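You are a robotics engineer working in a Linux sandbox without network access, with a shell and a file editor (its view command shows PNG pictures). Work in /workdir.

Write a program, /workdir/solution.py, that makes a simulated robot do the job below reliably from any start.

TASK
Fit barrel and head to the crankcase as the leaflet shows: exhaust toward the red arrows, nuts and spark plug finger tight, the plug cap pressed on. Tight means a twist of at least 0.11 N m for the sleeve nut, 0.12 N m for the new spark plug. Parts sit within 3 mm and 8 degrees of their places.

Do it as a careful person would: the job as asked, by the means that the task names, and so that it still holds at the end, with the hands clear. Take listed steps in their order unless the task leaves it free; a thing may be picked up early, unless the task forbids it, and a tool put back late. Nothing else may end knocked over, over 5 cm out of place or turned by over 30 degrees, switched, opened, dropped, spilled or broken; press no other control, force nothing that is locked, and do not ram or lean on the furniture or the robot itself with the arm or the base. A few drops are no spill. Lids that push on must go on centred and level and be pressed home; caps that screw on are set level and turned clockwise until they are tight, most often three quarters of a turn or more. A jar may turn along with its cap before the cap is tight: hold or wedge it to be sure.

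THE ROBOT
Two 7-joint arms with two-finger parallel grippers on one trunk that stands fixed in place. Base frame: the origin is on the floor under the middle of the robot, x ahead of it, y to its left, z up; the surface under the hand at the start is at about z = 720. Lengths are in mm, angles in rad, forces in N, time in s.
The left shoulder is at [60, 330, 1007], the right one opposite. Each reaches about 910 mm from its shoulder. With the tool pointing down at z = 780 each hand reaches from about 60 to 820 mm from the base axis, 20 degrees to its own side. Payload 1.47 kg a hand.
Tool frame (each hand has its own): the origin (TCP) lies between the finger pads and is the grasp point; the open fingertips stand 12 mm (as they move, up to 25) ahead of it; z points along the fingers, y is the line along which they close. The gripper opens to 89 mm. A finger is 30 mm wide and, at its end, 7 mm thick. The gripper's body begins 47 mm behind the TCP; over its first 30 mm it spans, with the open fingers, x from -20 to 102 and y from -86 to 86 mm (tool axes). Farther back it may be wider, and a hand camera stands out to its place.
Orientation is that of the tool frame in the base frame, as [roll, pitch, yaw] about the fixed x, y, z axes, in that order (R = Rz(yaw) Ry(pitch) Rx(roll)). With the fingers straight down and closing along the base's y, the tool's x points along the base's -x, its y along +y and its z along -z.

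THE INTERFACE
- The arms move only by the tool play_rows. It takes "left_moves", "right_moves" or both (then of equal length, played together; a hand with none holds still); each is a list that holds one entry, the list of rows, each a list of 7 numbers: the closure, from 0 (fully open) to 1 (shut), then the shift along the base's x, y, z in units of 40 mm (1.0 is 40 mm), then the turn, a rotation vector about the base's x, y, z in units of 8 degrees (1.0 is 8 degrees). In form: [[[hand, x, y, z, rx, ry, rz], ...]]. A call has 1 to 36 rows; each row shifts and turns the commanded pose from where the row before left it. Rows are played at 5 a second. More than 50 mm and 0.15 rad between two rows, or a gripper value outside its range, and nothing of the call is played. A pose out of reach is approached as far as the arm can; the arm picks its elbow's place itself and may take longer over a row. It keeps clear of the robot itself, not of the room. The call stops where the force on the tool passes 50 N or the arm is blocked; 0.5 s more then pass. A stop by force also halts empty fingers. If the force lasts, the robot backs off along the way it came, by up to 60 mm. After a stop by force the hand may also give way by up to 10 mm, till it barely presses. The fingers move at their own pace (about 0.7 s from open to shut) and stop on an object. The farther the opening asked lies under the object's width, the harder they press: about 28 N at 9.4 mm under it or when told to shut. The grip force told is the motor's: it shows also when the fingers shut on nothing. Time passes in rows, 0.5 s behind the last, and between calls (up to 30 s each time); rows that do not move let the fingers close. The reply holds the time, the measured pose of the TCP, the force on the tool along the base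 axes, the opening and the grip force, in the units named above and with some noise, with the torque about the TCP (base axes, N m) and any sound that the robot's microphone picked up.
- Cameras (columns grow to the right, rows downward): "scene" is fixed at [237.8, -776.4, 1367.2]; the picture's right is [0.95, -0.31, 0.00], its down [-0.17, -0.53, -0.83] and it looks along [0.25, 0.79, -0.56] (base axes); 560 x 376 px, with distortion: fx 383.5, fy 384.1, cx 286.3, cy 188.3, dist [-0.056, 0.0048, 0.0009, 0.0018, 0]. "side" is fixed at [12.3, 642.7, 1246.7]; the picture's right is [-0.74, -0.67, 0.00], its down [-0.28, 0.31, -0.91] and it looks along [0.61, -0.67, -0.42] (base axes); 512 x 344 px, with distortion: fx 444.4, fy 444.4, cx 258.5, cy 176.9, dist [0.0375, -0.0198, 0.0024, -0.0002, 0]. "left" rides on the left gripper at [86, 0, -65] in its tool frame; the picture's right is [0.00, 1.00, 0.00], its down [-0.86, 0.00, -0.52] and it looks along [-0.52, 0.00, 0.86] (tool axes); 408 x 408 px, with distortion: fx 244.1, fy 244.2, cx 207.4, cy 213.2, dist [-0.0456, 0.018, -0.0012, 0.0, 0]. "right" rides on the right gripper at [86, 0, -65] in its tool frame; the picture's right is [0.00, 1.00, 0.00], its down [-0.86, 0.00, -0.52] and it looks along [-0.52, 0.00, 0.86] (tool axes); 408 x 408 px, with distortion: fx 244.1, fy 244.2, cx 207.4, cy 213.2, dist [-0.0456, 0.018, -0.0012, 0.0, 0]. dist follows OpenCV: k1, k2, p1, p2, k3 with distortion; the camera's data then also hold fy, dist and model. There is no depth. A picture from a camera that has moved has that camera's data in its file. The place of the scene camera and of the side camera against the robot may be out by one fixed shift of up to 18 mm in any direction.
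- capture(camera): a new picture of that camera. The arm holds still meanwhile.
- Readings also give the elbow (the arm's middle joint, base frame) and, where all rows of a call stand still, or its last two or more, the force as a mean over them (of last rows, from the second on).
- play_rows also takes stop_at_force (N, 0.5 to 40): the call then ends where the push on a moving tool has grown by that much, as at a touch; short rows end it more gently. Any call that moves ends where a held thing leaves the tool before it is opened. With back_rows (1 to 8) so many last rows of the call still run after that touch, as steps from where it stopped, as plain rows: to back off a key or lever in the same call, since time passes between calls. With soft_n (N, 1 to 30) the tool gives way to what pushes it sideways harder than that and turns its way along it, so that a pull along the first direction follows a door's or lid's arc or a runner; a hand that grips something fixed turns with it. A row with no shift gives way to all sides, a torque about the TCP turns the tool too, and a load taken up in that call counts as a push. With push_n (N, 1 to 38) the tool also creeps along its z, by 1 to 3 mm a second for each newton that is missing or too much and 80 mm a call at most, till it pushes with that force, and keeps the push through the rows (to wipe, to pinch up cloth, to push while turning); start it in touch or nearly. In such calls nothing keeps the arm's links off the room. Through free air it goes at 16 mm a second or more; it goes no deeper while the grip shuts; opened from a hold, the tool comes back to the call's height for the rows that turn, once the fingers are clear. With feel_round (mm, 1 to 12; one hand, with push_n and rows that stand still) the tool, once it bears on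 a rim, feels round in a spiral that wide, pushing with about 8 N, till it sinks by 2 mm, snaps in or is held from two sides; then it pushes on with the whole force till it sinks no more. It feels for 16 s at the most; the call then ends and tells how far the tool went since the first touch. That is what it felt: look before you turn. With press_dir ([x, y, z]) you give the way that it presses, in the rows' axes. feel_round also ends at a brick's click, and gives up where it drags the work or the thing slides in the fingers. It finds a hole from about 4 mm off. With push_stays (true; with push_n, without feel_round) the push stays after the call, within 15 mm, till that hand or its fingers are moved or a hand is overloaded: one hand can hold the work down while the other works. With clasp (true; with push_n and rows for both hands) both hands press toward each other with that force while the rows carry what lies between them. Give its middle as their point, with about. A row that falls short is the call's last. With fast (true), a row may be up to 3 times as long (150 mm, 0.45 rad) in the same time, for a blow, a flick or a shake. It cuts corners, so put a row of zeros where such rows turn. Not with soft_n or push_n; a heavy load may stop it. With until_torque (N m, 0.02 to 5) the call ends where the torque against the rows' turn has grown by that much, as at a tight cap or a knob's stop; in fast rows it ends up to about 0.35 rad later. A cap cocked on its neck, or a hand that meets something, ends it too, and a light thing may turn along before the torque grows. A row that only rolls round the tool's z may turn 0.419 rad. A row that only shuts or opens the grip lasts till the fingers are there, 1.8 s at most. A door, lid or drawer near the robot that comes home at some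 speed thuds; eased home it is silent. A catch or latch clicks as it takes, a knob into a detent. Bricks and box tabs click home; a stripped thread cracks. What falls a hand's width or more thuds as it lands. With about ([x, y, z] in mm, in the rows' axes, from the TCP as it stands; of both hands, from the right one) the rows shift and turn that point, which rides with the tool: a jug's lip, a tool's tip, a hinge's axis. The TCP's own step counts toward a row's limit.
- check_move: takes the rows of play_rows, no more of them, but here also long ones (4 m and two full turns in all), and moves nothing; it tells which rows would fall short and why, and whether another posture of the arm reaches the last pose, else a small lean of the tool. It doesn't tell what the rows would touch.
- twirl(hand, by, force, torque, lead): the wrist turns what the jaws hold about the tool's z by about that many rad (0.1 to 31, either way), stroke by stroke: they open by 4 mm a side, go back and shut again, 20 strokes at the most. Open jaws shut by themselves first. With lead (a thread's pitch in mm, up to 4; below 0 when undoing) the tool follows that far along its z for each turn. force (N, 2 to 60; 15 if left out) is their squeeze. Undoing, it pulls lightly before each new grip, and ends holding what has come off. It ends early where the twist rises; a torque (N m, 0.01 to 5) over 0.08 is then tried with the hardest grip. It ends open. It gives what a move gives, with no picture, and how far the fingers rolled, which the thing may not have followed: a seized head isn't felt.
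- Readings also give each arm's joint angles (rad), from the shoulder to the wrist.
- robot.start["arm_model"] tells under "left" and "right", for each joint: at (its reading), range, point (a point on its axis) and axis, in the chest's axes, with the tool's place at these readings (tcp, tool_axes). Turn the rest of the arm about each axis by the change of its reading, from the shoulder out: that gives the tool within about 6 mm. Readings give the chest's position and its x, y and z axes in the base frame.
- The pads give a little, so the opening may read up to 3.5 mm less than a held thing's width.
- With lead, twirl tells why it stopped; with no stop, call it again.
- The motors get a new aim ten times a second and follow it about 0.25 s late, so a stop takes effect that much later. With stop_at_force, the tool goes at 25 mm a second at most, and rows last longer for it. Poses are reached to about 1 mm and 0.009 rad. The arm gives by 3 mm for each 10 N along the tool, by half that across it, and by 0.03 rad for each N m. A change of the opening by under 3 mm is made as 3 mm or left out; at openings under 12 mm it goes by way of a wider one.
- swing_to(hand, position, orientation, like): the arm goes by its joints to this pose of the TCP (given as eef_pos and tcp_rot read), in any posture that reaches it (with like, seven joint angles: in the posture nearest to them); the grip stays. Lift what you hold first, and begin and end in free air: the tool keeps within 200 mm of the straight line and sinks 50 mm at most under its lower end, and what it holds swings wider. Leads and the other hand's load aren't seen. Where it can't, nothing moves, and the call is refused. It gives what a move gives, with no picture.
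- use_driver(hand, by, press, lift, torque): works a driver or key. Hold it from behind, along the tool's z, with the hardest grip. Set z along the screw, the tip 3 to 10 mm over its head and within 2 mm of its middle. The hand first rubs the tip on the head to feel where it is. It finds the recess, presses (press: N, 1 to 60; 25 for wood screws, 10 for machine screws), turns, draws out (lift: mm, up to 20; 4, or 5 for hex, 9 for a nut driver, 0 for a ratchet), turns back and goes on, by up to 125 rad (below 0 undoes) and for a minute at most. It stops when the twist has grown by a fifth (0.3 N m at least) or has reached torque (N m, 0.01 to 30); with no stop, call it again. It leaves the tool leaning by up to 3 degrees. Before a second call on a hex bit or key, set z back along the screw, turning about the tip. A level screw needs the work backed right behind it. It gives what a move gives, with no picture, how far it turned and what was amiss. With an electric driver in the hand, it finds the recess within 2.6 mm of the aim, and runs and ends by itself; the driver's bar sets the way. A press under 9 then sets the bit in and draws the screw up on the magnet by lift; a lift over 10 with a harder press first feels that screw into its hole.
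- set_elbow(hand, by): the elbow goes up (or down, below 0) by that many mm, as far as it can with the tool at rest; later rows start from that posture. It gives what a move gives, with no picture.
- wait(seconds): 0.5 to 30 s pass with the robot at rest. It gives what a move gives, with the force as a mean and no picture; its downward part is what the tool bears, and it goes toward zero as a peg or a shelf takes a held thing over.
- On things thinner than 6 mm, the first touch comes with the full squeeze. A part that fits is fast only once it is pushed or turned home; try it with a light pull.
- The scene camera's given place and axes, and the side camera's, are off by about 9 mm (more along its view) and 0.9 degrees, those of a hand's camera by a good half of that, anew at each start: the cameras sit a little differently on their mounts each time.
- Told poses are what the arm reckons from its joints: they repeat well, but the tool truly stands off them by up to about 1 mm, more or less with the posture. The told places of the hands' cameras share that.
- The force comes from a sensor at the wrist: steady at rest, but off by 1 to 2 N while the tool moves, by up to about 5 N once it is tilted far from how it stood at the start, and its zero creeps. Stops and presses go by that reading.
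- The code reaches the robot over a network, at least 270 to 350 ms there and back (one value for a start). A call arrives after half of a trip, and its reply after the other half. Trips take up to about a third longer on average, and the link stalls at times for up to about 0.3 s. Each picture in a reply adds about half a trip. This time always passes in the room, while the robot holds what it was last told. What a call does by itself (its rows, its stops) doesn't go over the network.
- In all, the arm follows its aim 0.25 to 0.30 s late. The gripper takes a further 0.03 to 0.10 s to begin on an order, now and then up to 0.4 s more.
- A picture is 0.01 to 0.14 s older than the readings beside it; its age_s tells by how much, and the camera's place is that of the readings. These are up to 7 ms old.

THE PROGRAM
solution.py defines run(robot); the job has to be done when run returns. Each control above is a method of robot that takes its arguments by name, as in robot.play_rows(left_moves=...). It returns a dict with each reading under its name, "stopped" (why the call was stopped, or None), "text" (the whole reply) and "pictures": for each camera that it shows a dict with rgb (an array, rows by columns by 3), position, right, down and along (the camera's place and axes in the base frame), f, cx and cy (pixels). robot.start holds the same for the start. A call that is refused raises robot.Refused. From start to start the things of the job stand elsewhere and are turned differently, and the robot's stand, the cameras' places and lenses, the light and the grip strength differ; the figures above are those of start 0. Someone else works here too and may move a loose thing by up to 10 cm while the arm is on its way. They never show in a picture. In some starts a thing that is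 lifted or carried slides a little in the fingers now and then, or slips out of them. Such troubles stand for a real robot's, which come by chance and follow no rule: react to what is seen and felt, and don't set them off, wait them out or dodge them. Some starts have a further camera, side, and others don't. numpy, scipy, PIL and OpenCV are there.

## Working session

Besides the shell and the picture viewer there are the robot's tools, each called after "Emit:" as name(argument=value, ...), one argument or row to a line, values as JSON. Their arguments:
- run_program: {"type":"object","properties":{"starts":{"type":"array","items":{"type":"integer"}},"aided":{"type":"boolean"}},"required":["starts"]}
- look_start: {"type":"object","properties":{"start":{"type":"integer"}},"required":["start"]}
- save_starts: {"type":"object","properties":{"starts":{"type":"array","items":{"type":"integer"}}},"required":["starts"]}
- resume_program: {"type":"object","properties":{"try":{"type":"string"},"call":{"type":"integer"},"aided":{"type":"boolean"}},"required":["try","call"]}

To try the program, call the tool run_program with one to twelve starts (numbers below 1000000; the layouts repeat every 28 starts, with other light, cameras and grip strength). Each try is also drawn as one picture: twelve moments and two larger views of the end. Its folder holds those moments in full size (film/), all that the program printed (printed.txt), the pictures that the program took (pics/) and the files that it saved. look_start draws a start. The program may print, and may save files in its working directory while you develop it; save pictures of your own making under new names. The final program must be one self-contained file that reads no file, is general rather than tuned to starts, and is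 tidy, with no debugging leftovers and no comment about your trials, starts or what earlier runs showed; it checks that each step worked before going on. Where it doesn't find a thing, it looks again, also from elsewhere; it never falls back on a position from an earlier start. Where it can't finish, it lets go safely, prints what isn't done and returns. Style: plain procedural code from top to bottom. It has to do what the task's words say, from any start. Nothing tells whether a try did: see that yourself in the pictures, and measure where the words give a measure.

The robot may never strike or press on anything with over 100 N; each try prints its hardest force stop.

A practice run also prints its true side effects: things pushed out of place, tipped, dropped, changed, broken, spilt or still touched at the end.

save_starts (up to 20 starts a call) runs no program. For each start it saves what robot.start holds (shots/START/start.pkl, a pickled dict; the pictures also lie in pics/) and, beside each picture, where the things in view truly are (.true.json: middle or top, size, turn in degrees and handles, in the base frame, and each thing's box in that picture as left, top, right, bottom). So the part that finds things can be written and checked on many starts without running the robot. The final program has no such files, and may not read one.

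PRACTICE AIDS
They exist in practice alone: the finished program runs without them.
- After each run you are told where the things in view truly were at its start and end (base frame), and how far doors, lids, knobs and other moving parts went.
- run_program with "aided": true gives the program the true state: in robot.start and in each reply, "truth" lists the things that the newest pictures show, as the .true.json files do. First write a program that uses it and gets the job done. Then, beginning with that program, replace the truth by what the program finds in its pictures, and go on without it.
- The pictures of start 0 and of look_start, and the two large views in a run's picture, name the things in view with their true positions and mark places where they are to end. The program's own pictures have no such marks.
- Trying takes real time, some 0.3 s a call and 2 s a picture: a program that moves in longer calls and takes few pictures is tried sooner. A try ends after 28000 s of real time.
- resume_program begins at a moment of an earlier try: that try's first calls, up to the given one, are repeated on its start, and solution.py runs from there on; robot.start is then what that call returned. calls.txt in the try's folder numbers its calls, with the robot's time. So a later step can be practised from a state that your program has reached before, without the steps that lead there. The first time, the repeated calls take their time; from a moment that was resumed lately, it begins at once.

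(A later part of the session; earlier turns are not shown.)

```bash
cd /workdir; python3 -c "
import json,glob,pickle
for s in range(28):
    th={}
    for f in sorted(glob.glob(f'shots/{s}/pics/*.true.json')):
        for t in json.load(open(f))['things']:
            k=(t['name'],tuple(t['centre']))
            if k not in th: th[k]=t
    ab={'base gasket':'BG','cylinder barrel':'BAR','head gasket':'HG','finned head':'HD','washer':'W','sleeve nut':'N','new spark plug':'SP','plug cap':'CAP','crankcase':'CC'}
    bg=[t for t in th.values() if t['name']=='base gasket'][0]['centre']
    out=[]
    for k,t in th.items():
        n=ab.get(t['name'],t['name'])
        if n in('HG',): continue
        c=t['centre']
        if n=='W' and t['tilt']==0 and c[2]==743: continue
        out.append(f\"{n}({c[0]:.0f},{c[1]:.0f},{c[2]:.0f} y{t['yaw']:.0f}\"+(f\" t{t['tilt']}\" if t['tilt'] not in(0,90) else '')+')')
    print(s,' '.join(out))
"
python3 -c "
import cv2,numpy as np
for name,cam in (('a','side'),('b','scene')):
  for part in range(2):
    ims=[cv2.resize(cv2.imread(f'/workdir/shots/{s}/pics/000_{cam}.png'),(480,322),interpolation=cv2.INTER_AREA) for s in range(part*14,part*14+14)]
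    ims+= [np.zeros_like(ims[0])]*2
    cv2.imwrite(f'/tmp/m_{cam}{part}.png',np.vstack([np.hstack(ims[i*4:i*4+4]) for i in range(4)]))
"
```

```text
0 BG(613,160,745 y-90) BAR(404,154,773 y-66) HD(493,290,751 y-90) N(389,-192,739 y-153) N(516,-165,739 y-55) N(528,-404,739 y65) N(641,-124,739 y-85) SP(646,70,742 y164) CAP(419,38,742 y-164) CC(543,-25,835 y-90)
1 BG(463,510,745 y-90) BAR(311,635,773 y177) HD(243,342,751 y12) N(246,9,739 y25) N(546,304,737 y2 t180) N(386,-9,739 y12) N(433,169,739 y-2) SP(536,71,735 y-8 t74) CAP(297,6,742 y74) leaflet(642,515,995 y-90) hammer(686,123,861 y-93)
2 BG(563,210,745 y-90) BAR(426,205,773 y-90) HD(396,325,751 y-153) N(466,-130,739 y145) N(608,-11,739 y50) N(421,-279,739 y-104) N(460,-329,739 y137) SP(390,-73,742 y103) CAP(353,-204,742 y-116) CC(493,25,835 y-90) leaflet(742,215,995 y-90)
3 BG(763,160,745 y-90) BAR(626,155,773 y-90) HD(659,329,751 y90) N(857,-29,727 y7) N(747,-404,739 y-53) N(654,-340,739 y-132) N(562,-235,739 y-6) SP(556,8,742 y-123) CAP(634,-156,742 y-61) CC(693,-25,835 y-90) engine board(663,-25,734 y-90)
4 BG(763,210,745 y-90) BAR(553,158,773 y4) HD(601,364,751 y-16) N(575,-314,739 y-31) N(571,-140,739 y20) N(838,-187,734 y0 t117) N(667,-129,739 y146) SP(558,35,742 y-153) CAP(690,-250,742 y59) clutch cover(656,-667,740 y-90)
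5 BG(613,260,745 y-90) BAR(410,251,773 y-70) HD(413,422,751 y149) N(465,-147,739 y110) N(671,50,739 y16) N(664,-153,739 y-171) N(429,62,739 y-5) SP(575,-65,742 y-34) CAP(558,-285,742 y-131) CC(543,75,835 y-90) leaflet(786,272,995 y-92)
6 BG(563,210,745 y-90) BAR(372,201,773 y113) HD(381,382,751 y73) N(432,-294,739 y164) N(338,-203,739 y-154) N(348,-45,739 y91) N(368,-97,739 y103) SP(453,-328,742 y49) CAP(550,-363,742 y-91) CC(493,25,835 y-90) leaflet(726,217,995 y-91)
7 BG(763,210,745 y-90) BAR(626,205,773 y-90) HD(614,386,751 y-59) N(671,-212,739 y33) N(564,96,739 y-58) N(538,-76,739 y-156) N(584,-290,739 y12) SP(730,-330,742 y154) CAP(568,-229,742 y120)
8 BG(563,210,745 y-90) BAR(426,205,773 y-90) HD(384,379,751 y58) N(363,-113,739 y129) N(501,-242,739 y16) N(330,-157,739 y129) N(465,-241,739 y54) SP(448,-351,742 y-140) CAP(496,-161,742 y106) CC(493,25,835 y-90) leaflet(742,215,995 y-90)
9 BG(563,110,745 y-90) BAR(396,111,773 y116) HD(443,240,751 y-90) N(381,-174,739 y59) N(640,-74,727 y15) N(451,-424,739 y-58) N(382,-294,739 y95) SP(337,-364,742 y93) CAP(381,-231,742 y43) CC(493,-75,835 y-90) leaflet(742,115,995 y-90)
10 BG(663,160,745 y-90) BAR(526,155,773 y-90) HD(480,292,751 y170) N(734,32,736 y1 t126) N(691,-28,739 y-18) N(476,-362,739 y-30) N(523,-343,739 y-87) SP(449,-251,742 y-152) CAP(464,-142,742 y-178) CC(593,-25,835 y-90)
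11 BG(713,160,745 y-90) BAR(565,153,773 y-108) HD(550,327,751 y121) N(506,-211,739 y-131) N(716,-373,739 y179) N(572,-147,739 y3) N(611,-181,739 y-35) SP(539,-37,744 y-131 t106) CAP(614,-351,742 y-140) CC(643,-25,835 y-90) engine board(613,-25,734 y-90)
12 BG(563,210,745 y-90) BAR(400,202,773 y176) HD(359,335,751 y-156) N(381,47,739 y109) N(435,-258,739 y-88) N(355,-134,739 y15) N(382,-302,739 y-63) SP(393,-247,742 y-146) CAP(598,6,742 y122) leaflet(725,219,995 y-89) CC(493,25,835 y-90)
13 BG(663,110,745 y-90) BAR(537,153,773 y-107) HD(469,286,751 y82) N(702,-282,739 y-91) N(492,-232,739 y89) N(434,-89,739 y-72) N(712,-174,739 y-77) SP(538,-428,742 y-175) CAP(586,-191,742 y164) CC(593,-75,835 y-90) engine board(563,-75,734 y-90)
14 BG(613,260,745 y-90) BAR(408,265,773 y74) HD(511,422,751 y-176) N(552,-196,739 y-79) N(484,-151,739 y90) N(696,-31,727 y-22) N(641,-278,739 y64) SP(611,-326,731 y-91) CAP(565,-269,742 y62) CC(543,75,835 y-90) leaflet(792,265,995 y-90)
15 BG(763,210,745 y-90) BAR(607,237,773 y-32) HD(662,390,751 y88) N(733,-100,739 y-48) N(823,-193,739 y33) N(763,-357,739 y56) N(741,-320,739 y72) SP(552,37,742 y92) CAP(591,-136,742 y53) clutch cover(656,-667,740 y-90)
16 BG(563,210,745 y-90) BAR(426,205,773 y-90) HD(423,368,751 y-84) N(605,-111,739 y-89) N(456,-300,739 y3) N(497,-358,739 y156) N(639,-230,734 y0 t64) SP(339,-51,742 y88) CAP(392,-38,742 y-8) CC(493,25,835 y-90) leaflet(742,215,995 y-90)
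17 BG(713,160,745 y-90) BAR(545,147,773 y-11) HD(562,292,751 y70) N(515,-274,739 y84) N(632,-137,739 y-83) N(588,-378,739 y95) N(683,-373,739 y110) SP(720,-378,742 y102) CAP(626,-402,742 y34) CC(643,-25,835 y-90)
18 BG(663,160,745 y-90) BAR(483,156,773 y-16) HD(543,290,751 y-90) N(451,-297,739 y-13) N(648,93,739 y-20) N(547,-401,739 y-49) N(717,-253,739 y26) SP(498,-239,742 y-107) CAP(538,-158,742 y137) CC(593,-25,835 y-90) engine board(563,-25,734 y-90)
19 BG(563,210,745 y-90) BAR(399,214,773 y63) HD(436,382,751 y171) N(398,-273,739 y67) N(459,-193,739 y-114) N(607,-106,739 y-89) N(388,-148,739 y41) SP(361,-189,742 y171) CAP(476,-320,742 y-18) CC(493,25,835 y-90) engine board(463,25,734 y-90)
20 BG(713,110,745 y-90) BAR(576,105,773 y-90) HD(511,246,751 y-143) N(748,-165,739 y79) N(584,-377,739 y179) N(485,-230,739 y-63) N(685,-462,739 y-113) SP(521,-305,742 y-6) CAP(614,-343,742 y-28) CC(643,-75,835 y-90)
21 BG(563,210,745 y-90) BAR(426,205,773 y-90) HD(383,395,751 y1) N(591,-351,739 y110) N(363,-307,739 y133) N(363,-119,739 y1) N(635,-43,736 y-2 t126) SP(364,107,742 y171) CAP(334,53,742 y-40) CC(493,25,835 y-90) leaflet(735,225,995 y-92)
22 BG(663,110,745 y-90) BAR(526,105,773 y-90) HD(552,220,751 y-100) N(528,-337,739 y-40) N(447,17,739 y-146) N(694,-297,739 y-64) N(500,-376,739 y-74) SP(430,-117,742 y131) CAP(493,-416,742 y-84) CC(593,-75,835 y-90)
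23 BG(563,110,745 y-90) BAR(381,111,773 y-49) HD(449,287,751 y75) N(619,-354,739 y7) N(596,-68,739 y43) N(393,-422,739 y-173) N(379,-225,739 y128) SP(609,-26,742 y-26) CAP(623,-248,742 y126) CC(493,-75,835 y-90) leaflet(727,126,995 y-91)
24 BG(613,160,745 y-90) BAR(425,155,773 y-90) HD(434,320,751 y176) N(483,-179,739 y30) N(439,-130,739 y-145) N(672,-22,739 y20) N(460,-388,739 y20) SP(510,-307,742 y-128) CAP(384,-94,742 y-47) leaflet(792,165,995 y-90) CC(543,-25,835 y-90)
25 BG(563,210,745 y-90) BAR(432,252,773 y-2) HD(432,387,751 y159) N(492,152,739 y21) N(552,-374,727 y75) N(363,-59,739 y160) N(389,-284,739 y78) SP(336,10,742 y30) CAP(514,-170,742 y82) CC(493,25,835 y-90) engine board(463,25,734 y-90)
26 BG(663,210,745 y-90) BAR(510,200,773 y44) HD(474,370,751 y-169) N(554,-177,739 y68) N(703,77,739 y-98) N(571,-229,739 y-167) N(491,-295,739 y52) SP(491,-243,742 y-177) CAP(541,-116,742 y-60) CC(593,25,835 y-90)
27 BG(663,10,745 y-90) BAR(466,13,773 y12) HD(539,193,751 y14) N(690,-298,739 y156) N(534,-550,739 y-157) N(618,-314,739 y27) N(647,-534,739 y25) SP(573,-326,742 y58) CAP(571,-384,742 y-48) CC(593,-175,835 y-90)
```

View /tmp/m_side0.png

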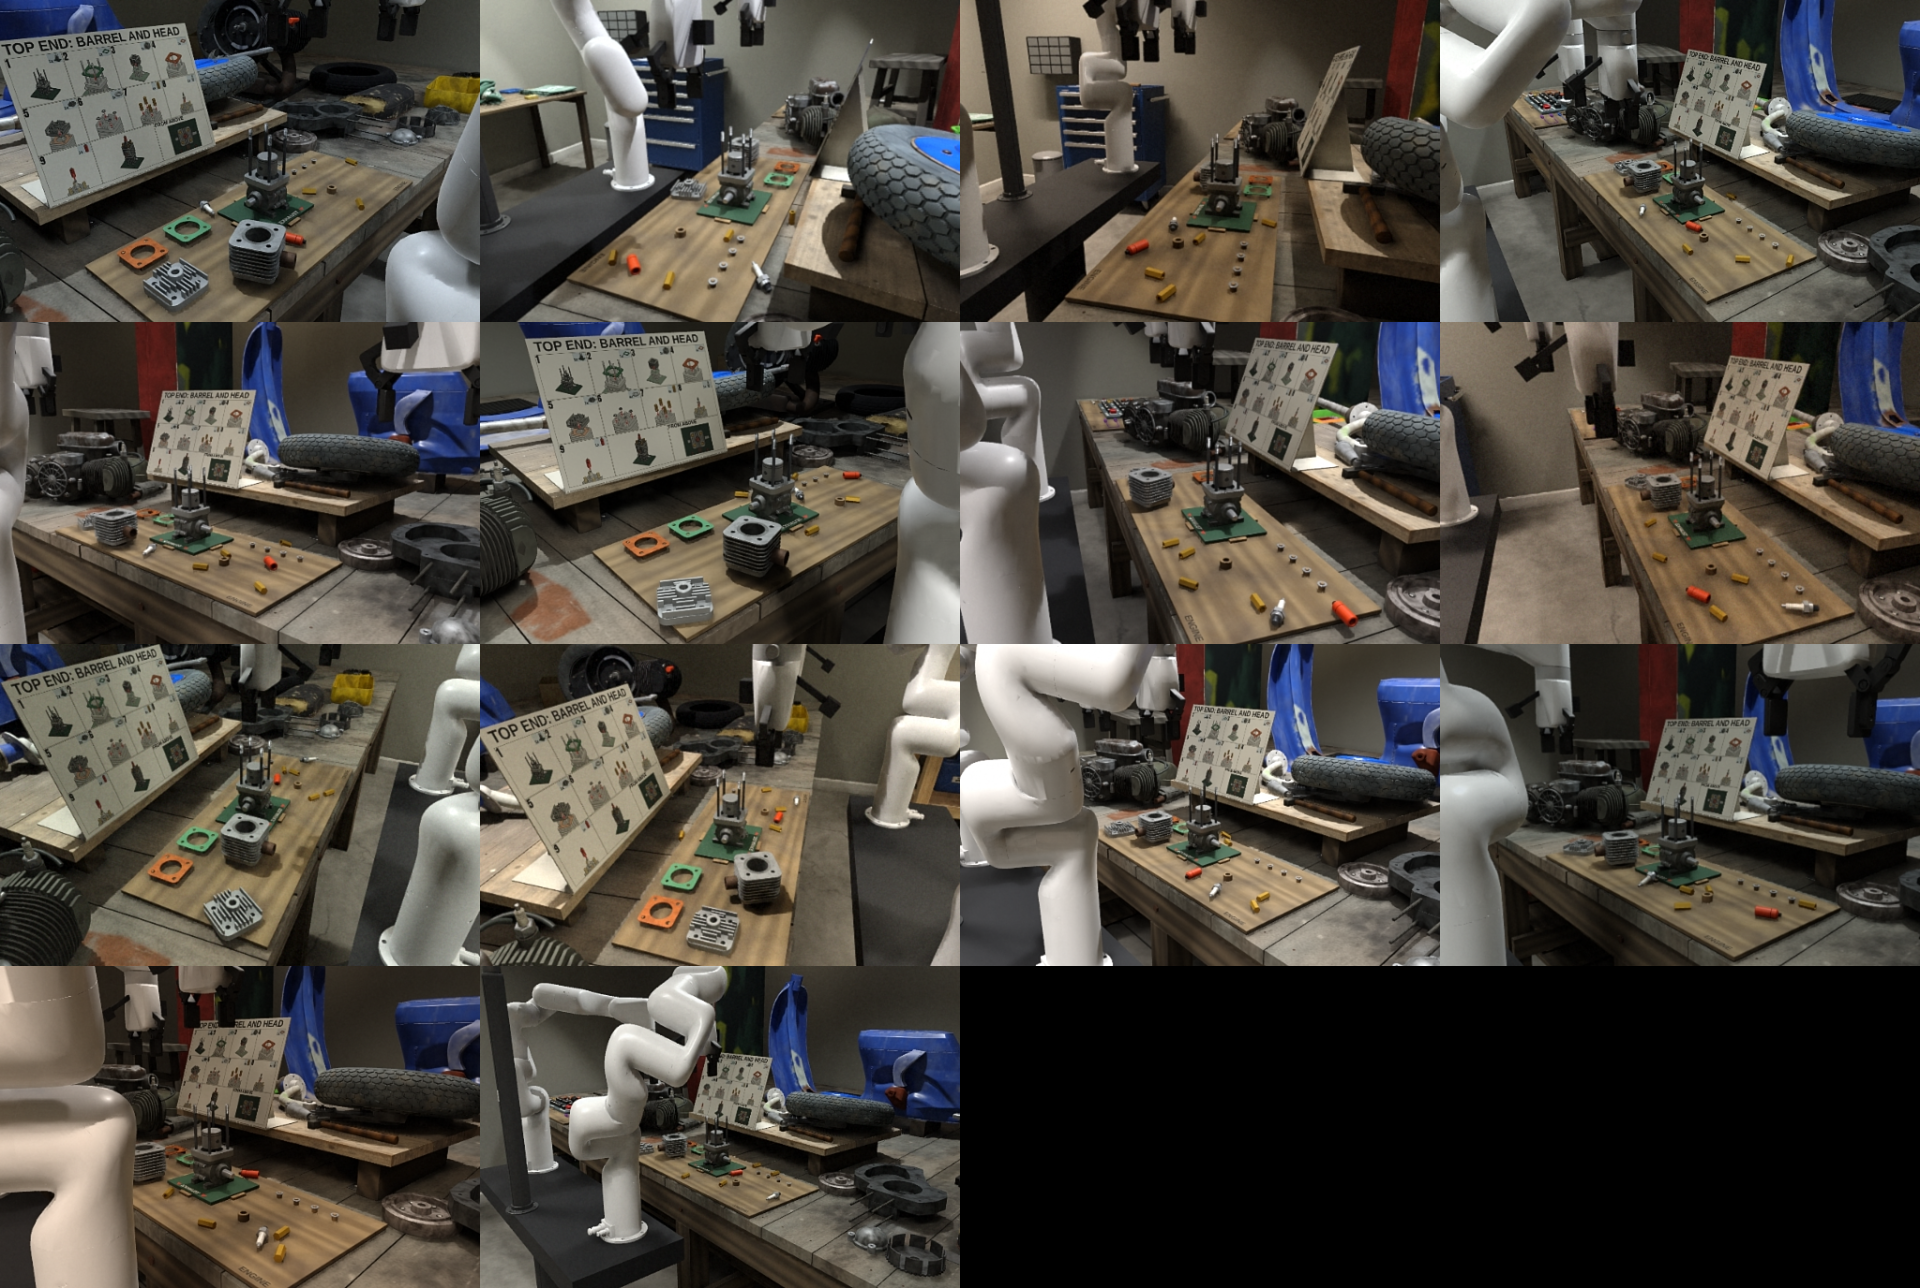

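```bash
cd /workdir; python3 -c "
import cv2,numpy as np
im=cv2.imread('shots/5/pics/000_side.png')[0:190,30:260]
cv2.imwrite('/tmp/a.png',cv2.resize(im,None,fx=6,fy=6,interpolation=cv2.INTER_CUBIC))
ims=[cv2.imread(f'/workdir/shots/{s}/pics/000_{cam}.png') for s in range(6) for cam in ('right','left')]
cv2.imwrite(f'/tmp/b.png',np.vstack([np.hstack(ims[i*4:i*4+4]) for i in range(3)]))
"
```

```text
(no output)
```

View /tmp/a.png

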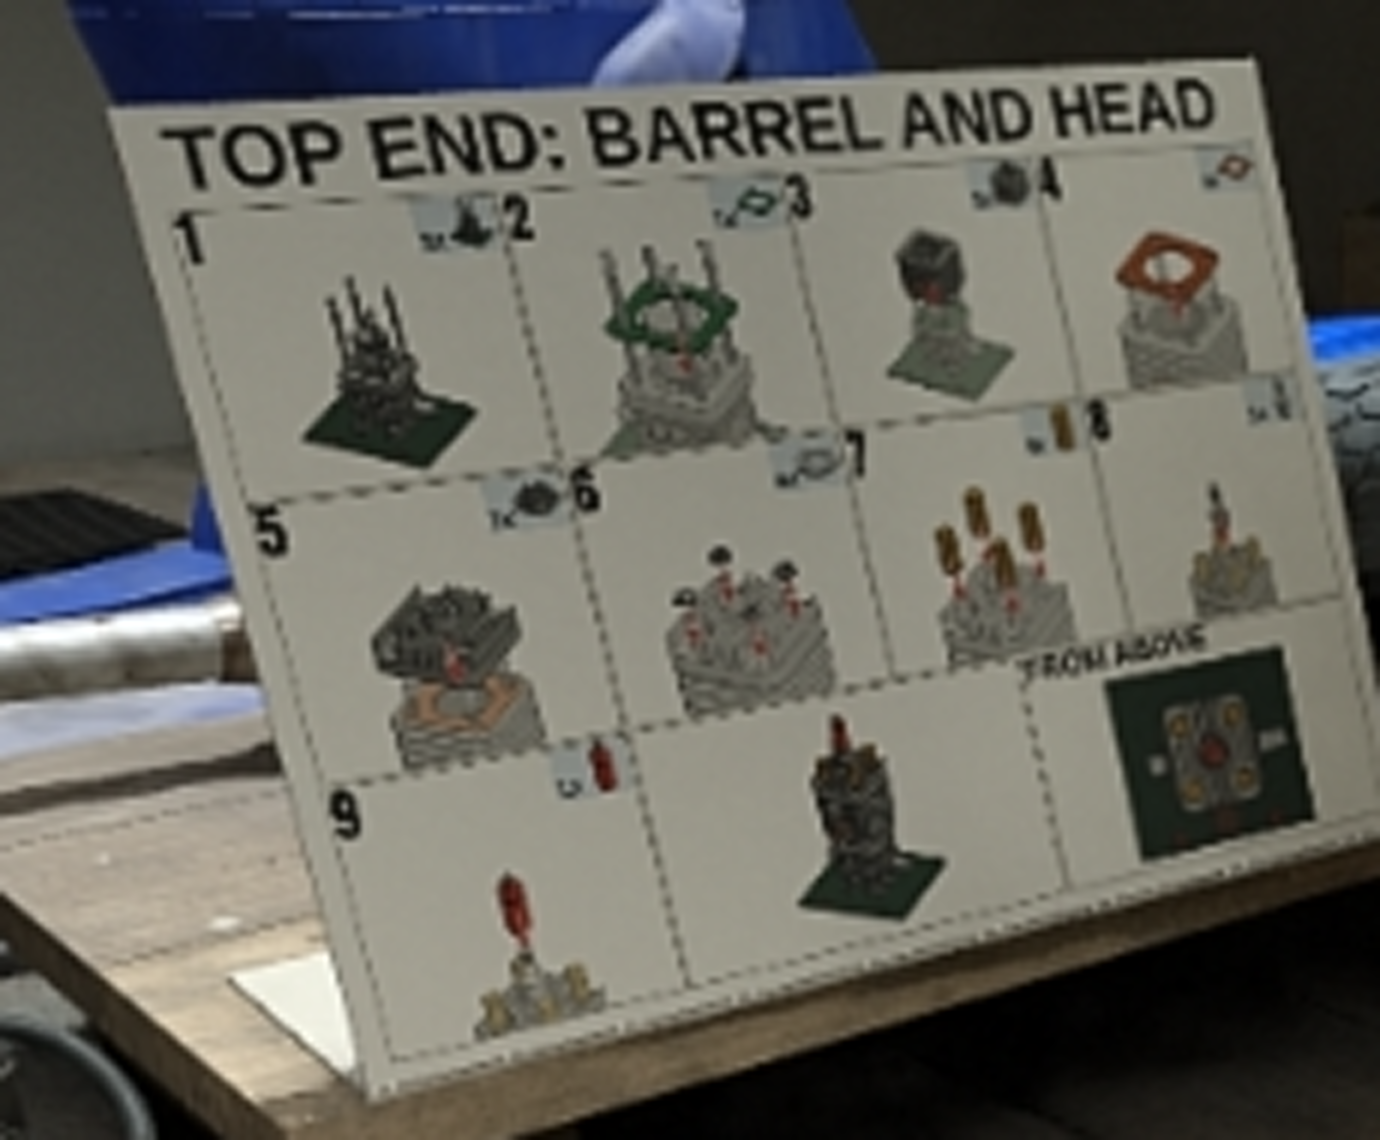

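View /tmp/b.png

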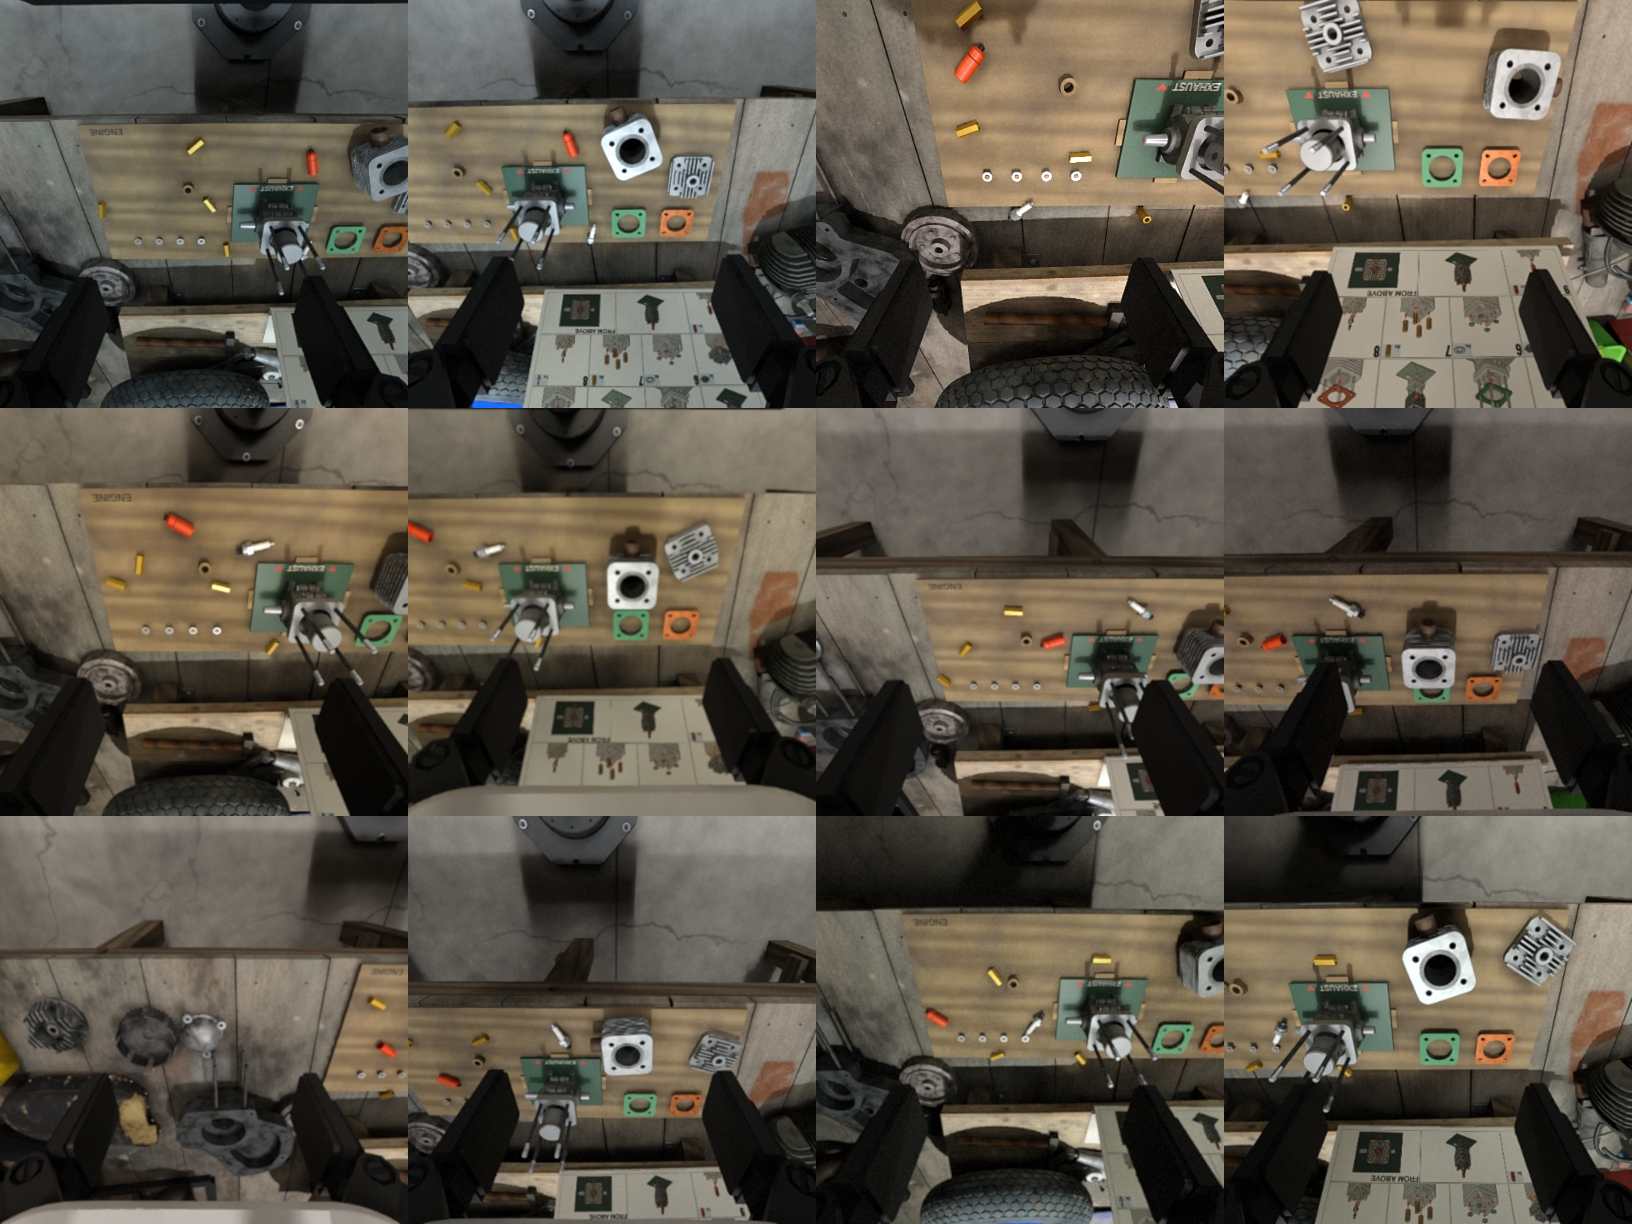

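```bash
mkdir -p /workdir/dev; cd /workdir; cat > dev/base.py <<'EOF'
import os, sys, time, pickle, json
import numpy as np, cv2
from scipy.spatial.transform import Rotation as Rot

S = {}
def rot(axis, deg):
    return Rot.from_euler(axis, deg, degrees=True).as_matrix()
DOWN = np.diag([-1., 1., -1.])
def tool(yaw=0., tilt=0.):
    """yaw about base z; tilt>0: fingers lean forward (camera side goes down), tilt<0 camera side goes up"""
    return rot('z', yaw) @ rot('y', -tilt) @ DOWN
def pose(h):
    r = S['r']
    return np.array(r[h + '_eef_pos'], float), Rot.from_euler('xyz', r[h + '_tcp_rot']).as_matrix()
def keep(r):
    S['r'] = r
    return r
def rows_to(h, p, R, g, step=40., ang=0.14, p0=None, R0=None):
    if p0 is None: p0, R0 = pose(h)
    d = np.array(p, float) - p0
    w = Rot.from_matrix(R @ R0.T).as_rotvec()
    n = int(max(1, np.ceil(np.linalg.norm(d) / step), np.ceil(np.linalg.norm(w) / ang)))
    return [[g, *(d / n / 40), *(np.degrees(w) / n / 8)] for _ in range(n)]
def move(h, p, R, g=0., step=40., **kw):
    rows = rows_to(h, p, R, g, step)
    while rows:
        r = keep(S['robot'].play_rows(**{h + '_moves': [rows[:36]]}, **kw))
        rows = rows[36:]
        if r['stopped']: print('stopped', r['stopped']); break
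    return r
def snap(cam, name):
    r = keep(S['robot'].capture(camera=cam))
    pic = r['pictures'][cam]
    S.setdefault('pics', {})[name] = (pic, {k: v for k, v in r.items() if k != 'pictures'})
    return pic
def look_pose(target, dist, R):
    """TCP so that the hand camera looks at target from dist"""
    along = R @ np.array([-0.517, 0, 0.856])
    c = np.array(target, float) - along * dist
    return c - R @ np.array([86., 0, -65])
EOF
cat dev/base.py > solution.py; cat >> solution.py <<'EOF'

def run(robot):
    S['robot'] = robot; S['r'] = robot.start
    print(os.getcwd(), [a for a in dir(robot) if not a.startswith('_')])
    t0=time.time()
    h='left'
    def view(h,name,target,dist,R):
        p=look_pose(target,dist,R)
        r=move(h,p,R)
        print(name,'want',p.round(1),'got',r[h+'_eef_pos'],r[h+'_tcp_rot'],r[h+'_joint angles'],r['clock'],list(r['pictures']),round(time.time()-t0,1))
        snap(h,name)
    view(h,'bar_top',[404,154,815],150,tool(0,-31))
    print(S['r']['text'])
    view(h,'bar_top2',[404,154,815],150,tool(0,0))
    view(h,'head_top',[493,290,760],170,tool(0,0))
    view(h,'head_top2',[493,290,760],150,tool(0,-31))
    view(h,'hg',[613,275,745],160,tool(0,0))
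    view(h,'bg',[613,160,745],190,tool(0,0))
    move(h,[480,200,1020],tool(0,0))
    view(h,'cc',[543,-25,938],170,tool(0,0))
    view(h,'cc2',[543,-25,938],150,tool(0,-31))
    move(h,[400,250,1050],tool(0,0))
    h='right'
    view(h,'nut',[516,-175,739],150,tool(0,0))
    view(h,'wash',[613,-235,744],140,tool(0,0))
    pickle.dump(S['pics'],open('pics.pkl','wb'))
EOF
```

```text
(no output)
```

Emit:
run_program(
  starts=[0],
  aided=true,
)

```text
start 0: the program crashed; ended at 3 s after 2 calls; force stops 0; side effects: none; picture: runs/003_start0/film.png
truly, at the start (base frame, mm): base gasket middle [613.0, 160.0, 745.0], turned -90.0 degrees; cylinder barrel middle [404.0, 154.0, 773.0], turned -66.0 degrees; head gasket middle [613.0, 275.0, 745.0], turned -90.0 degrees; finned head middle [493.0, 290.0, 751.0], turned -90.0 degrees; washer middle [613.0, -185.0, 743.0], turned -90.0 degrees; washer middle [613.0, -235.0, 743.0], turned -90.0 degrees; washer middle [613.0, -285.0, 743.0], turned -90.0 degrees; washer middle [613.0, -335.0, 743.0], turned -90.0 degrees; sleeve nut middle [389.0, -192.0, 739.0], turned -153.0 degrees; sleeve nut middle [516.0, -165.0, 739.0], turned -55.0 degrees; sleeve nut middle [528.0, -404.0, 739.0], turned 65.0 degrees; sleeve nut middle [641.0, -124.0, 739.0], turned -85.0 degrees; new spark plug middle [646.0, 70.0, 742.0], turned 164.0 degrees; plug cap middle [419.0, 38.0, 742.0], turned -164.0 degrees; crankcase middle [543.0, -25.0, 835.0], turned -90.0 degrees
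truly, at the end (base frame, mm): base gasket middle [613.0, 160.0, 745.0], turned -90.0 degrees; cylinder barrel middle [404.0, 154.0, 773.0], turned -66.0 degrees; head gasket middle [613.0, 275.0, 745.0], turned -90.0 degrees; finned head middle [493.0, 290.0, 751.0], turned -90.0 degrees; washer middle [613.0, -185.0, 743.0], turned -90.0 degrees; washer middle [613.0, -235.0, 743.0], turned -90.0 degrees; washer middle [613.0, -285.0, 743.0], turned -90.0 degrees; washer middle [613.0, -335.0, 743.0], turned -90.0 degrees; sleeve nut middle [389.0, -192.0, 739.0], turned -153.0 degrees; sleeve nut middle [516.0, -165.0, 739.0], turned -55.0 degrees; sleeve nut middle [528.0, -404.0, 739.0], turned 65.0 degrees; sleeve nut middle [641.0, -124.0, 739.0], turned -85.0 degrees; new spark plug middle [646.0, 70.0, 742.0], turned 164.0 degrees; plug cap middle [419.0, 38.0, 742.0], turned -164.0 degrees; crankcase middle [543.0, -25.0, 835.0], turned -90.0 degrees; engine board middle [513.0, -25.0, 734.0], turned -90.0 degrees
/workdir/runs/003_start0 ['Refused', 'start']
bar_top want [443.9 154.  865. ] got [443.7, 154.5, 865.4] [3.14, -0.543, -3.138] [0.737, 0.41, -0.457, 1.843, 0.314, 1.475, -2.993] 2.3 [] 1.2
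taken
Traceback (most recent call last):
  File "solution.py", line 54, in run
    view(h,'bar_top2',[404,154,815],150,tool(0,0))
    ~~~~^^^^^^^^^^^^^^^^^^^^^^^^^^^^^^^^^^^^^^^^^^
  File "solution.py", line 49, in view
    r=move(h,p,R)
  File "solution.py", line 25, in move
    rows = rows_to(h, p, R, g, step)
  File "solution.py", line 19, in rows_to
    if p0 is None: p0, R0 = pose(h)
                            ~~~~^^^
  File "solution.py", line 14, in pose
    return np.array(r[h + '_eef_pos'], float), Rot.from_euler('xyz', r[h + '_tcp_rot']).as_matrix()
                    ~^^^^^^^^^^^^^^^^
KeyError: 'left_eef_pos'
```

```bash
cd /workdir; sed -i 's/    r = keep(S\[.robot.\].capture(camera=cam))/    r = S["robot"].capture(camera=cam)/' dev/base.py solution.py; sed -i 's/(pic, {k: v for k, v in r.items() if k != .pictures.})/(pic, {k: v for k, v in S["r"].items() if k != "pictures"})/' dev/base.py solution.py; grep -n "capture" -A4 solution.py; ls -R runs/003_start0; cat runs/003_start0/calls.txt
```

```text
32:    r = S["robot"].capture(camera=cam)
33-    pic = r['pictures'][cam]
34-    S.setdefault('pics', {})[name] = (pic, {k: v for k, v in S["r"].items() if k != "pictures"})
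35-    return pic
36-def look_pose(target, dist, R):
runs/003_start0:
calls.txt
film
film.png
pics
printed.txt
solution.py

runs/003_start0/film:
00_0s.png
01_0s.png
02_0s.png
03_0s.png
04_0s.png
05_0s.png
06_3s.png
07_3s.png
08_3s.png
09_3s.png
10_3s.png
11_3s.png

runs/003_start0/pics:
000_left.json
000_left.png
000_right.json
000_right.png
000_scene.json
000_scene.png
000_side.json
000_side.png
002_left.json
002_left.png
1 2.3 s play_rows
2 2.6 s capture
```

Emit:
run_program(
  starts=[0],
  aided=true,
)

```text
start 0: the program ran to its end; ended at 32 s after 22 calls; force stops 0; side effects: none; picture: runs/004_start0/film.png
truly, at the start (base frame, mm): base gasket middle [613.0, 160.0, 745.0], turned -90.0 degrees; cylinder barrel middle [404.0, 154.0, 773.0], turned -66.0 degrees; head gasket middle [613.0, 275.0, 745.0], turned -90.0 degrees; finned head middle [493.0, 290.0, 751.0], turned -90.0 degrees; washer middle [613.0, -185.0, 743.0], turned -90.0 degrees; washer middle [613.0, -235.0, 743.0], turned -90.0 degrees; washer middle [613.0, -285.0, 743.0], turned -90.0 degrees; washer middle [613.0, -335.0, 743.0], turned -90.0 degrees; sleeve nut middle [389.0, -192.0, 739.0], turned -153.0 degrees; sleeve nut middle [516.0, -165.0, 739.0], turned -55.0 degrees; sleeve nut middle [528.0, -404.0, 739.0], turned 65.0 degrees; sleeve nut middle [641.0, -124.0, 739.0], turned -85.0 degrees; new spark plug middle [646.0, 70.0, 742.0], turned 164.0 degrees; plug cap middle [419.0, 38.0, 742.0], turned -164.0 degrees; crankcase middle [543.0, -25.0, 835.0], turned -90.0 degrees
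truly, at the end (base frame, mm): base gasket middle [613.0, 160.0, 745.0], turned -90.0 degrees; cylinder barrel middle [404.0, 154.0, 773.0], turned -66.0 degrees; head gasket middle [613.0, 275.0, 745.0], turned -90.0 degrees; finned head middle [493.0, 290.0, 751.0], turned -90.0 degrees; washer middle [613.0, -185.0, 743.0], turned -90.0 degrees; washer middle [613.0, -235.0, 743.0], turned -90.0 degrees; washer middle [613.0, -285.0, 743.0], turned -90.0 degrees; washer middle [613.0, -335.0, 743.0], turned -90.0 degrees; sleeve nut middle [389.0, -192.0, 739.0], turned -153.0 degrees; sleeve nut middle [516.0, -165.0, 739.0], turned -55.0 degrees; sleeve nut middle [528.0, -404.0, 739.0], turned 65.0 degrees; sleeve nut middle [641.0, -124.0, 739.0], turned -85.0 degrees; new spark plug middle [646.0, 70.0, 742.0], turned 164.0 degrees; plug cap middle [419.0, 38.0, 742.0], turned -164.0 degrees; hammer middle [835.0, -227.0, 861.0], turned -93.0 degrees; crankcase middle [543.0, -25.0, 835.0], turned -90.0 degrees
/workdir/runs/004_start0 ['Refused', 'start']
bar_top want [443.9 154.  865. ] got [444.3, 154.0, 865.9] [-3.138, -0.544, 3.138] [0.726, 0.41, -0.447, 1.84, 0.312, 1.477, -2.997] 2.3 [] 1.3
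clock: 2.3
left_eef_pos: [444.3, 154.0, 865.9]
left_tcp_rot: [-3.138, -0.544, 3.138]
left_contact_force: [0.5, 0.0, 0.6]
left_wrist_torque: [0.0, 0.02, 0.0]
left_gripper_width: 88.8
left_grip_force: 0.1
left_joint angles: [0.726, 0.41, -0.447, 1.84, 0.312, 1.477, -2.997]
left_elbow: [195.1, 239.9, 1257.2]
right_eef_pos: [350.4, -174.0, 1141.6]
right_tcp_rot: [-3.141, 0.0, -3.142]
right_contact_force: [0.2, 0.3, 0.1]
right_wrist_torque: [-0.05, 0.03, 0.0]
right_gripper_width: 88.8
right_grip_force: 0.1
right_joint angles: [1.119, -0.529, -0.426, 1.974, -0.211, 1.655, -2.414]
right_elbow: [32.9, -435.0, 1284.0]
left joints allow a turn about the tool's z of: [0.0, -6.283]
chest position: [-0.2, -0.1, 1006.9]
chest axes: [[1.0, 0.0, 0.0001], [0.0, 1.0, 0.0], [-0.0001, 0.0, 1.0]]
bar_top2 want [412.4 154.  878.4] got [411.3, 152.9, 878.1] [3.136, 0.007, -3.136] [0.88, -0.14, -0.408, 2.457, -0.086, 0.81, -2.602] 4.4 [] 2.7
head_top want [491.1 290.  840.5] got [492.0, 290.1, 839.8] [-3.138, -0.003, 3.14] [0.106, 0.08, -0.016, 2.347, 0.009, 0.719, -3.06] 6.9 [] 4.3
head_top2 want [532.9 290.  810. ] got [532.6, 290.5, 810.4] [3.14, -0.546, 3.141] [0.01, 0.651, 0.07, 1.58, -0.002, 1.459, -3.061] 9.1 [] 5.8
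hg want [616.3 275.  817. ] got [616.5, 275.4, 816.9] [-3.14, 0.005, -3.14] [0.026, 0.475, 0.079, 1.859, -0.047, 0.805, -3.011] 11.3 [] 7.2
bg want [600.8 160.  842.6] got [600.8, 160.3, 842.3] [3.142, -0.002, -3.14] [0.18, 0.463, 0.141, 1.798, -0.08, 0.887, -2.782] 13.9 [] 8.8
cc want [ 541.1  -25.  1018.5] got [541.2, -23.7, 1019.9] [-3.14, 0.0, 3.138] [0.394, 0.449, 0.328, 1.316, -0.141, 1.398, -2.429] 20.0 [] 12.9
cc2 want [582.9 -25.  988. ] got [562.0, -24.7, 1001.7] [3.14, -0.285, 3.138] [0.485, 1.019, 0.323, 0.38, -0.105, 1.991, -2.487] 21.9 [] 14.4
nut want [ 524.4 -175.   802.4] got [525.1, -174.5, 802.5] [-3.14, -0.003, -3.14] [0.922, 0.387, -0.614, 2.142, 0.339, 0.712, -3.061] 28.9 [] 18.4
wash want [ 626.6 -235.   798.8] got [626.2, -234.7, 798.8] [3.142, -0.002, -3.142] [0.323, 0.56, -0.178, 1.787, 0.131, 0.806, -3.061] 31.6 [] 20.2
```

```bash
cd /workdir; cat > dev/show.py <<'EOF'
import sys,pickle,cv2,numpy as np
def sheet(pk,names,out,scale=2,cols=2,crop=None):
    P=pickle.load(open(pk,'rb'))
    if not names: names=list(P)
    ims=[]
    for n in names:
        im=P[n][0]['rgb'][:,:,::-1].copy()
        if crop: im=im[crop[1]:crop[3],crop[0]:crop[2]]
        im=cv2.resize(im,None,fx=scale,fy=scale,interpolation=cv2.INTER_CUBIC)
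        cv2.putText(im,n,(5,18),0,0.6,(0,255,255),1)
        ims.append(im)
    H=max(i.shape[0] for i in ims);W=max(i.shape[1] for i in ims)
    ims=[cv2.copyMakeBorder(i,0,H-i.shape[0],0,W-i.shape[1],0) for i in ims]
    while len(ims)%cols: ims.append(np.zeros_like(ims[0]))
    cv2.imwrite(out,np.vstack([np.hstack(ims[i:i+cols]) for i in range(0,len(ims),cols)]))
if __name__=='__main__':
    a=sys.argv
    sheet(a[1],a[5:],a[2],float(a[3]),int(a[4]))
EOF
python3 dev/show.py runs/004_start0/pics.pkl /tmp/a.png 2 2 bar_top bar_top2 head_top head_top2; python3 dev/show.py runs/004_start0/pics.pkl /tmp/b.png 1.6 3 hg bg cc cc2 nut wash
```

```text
(no output)
```

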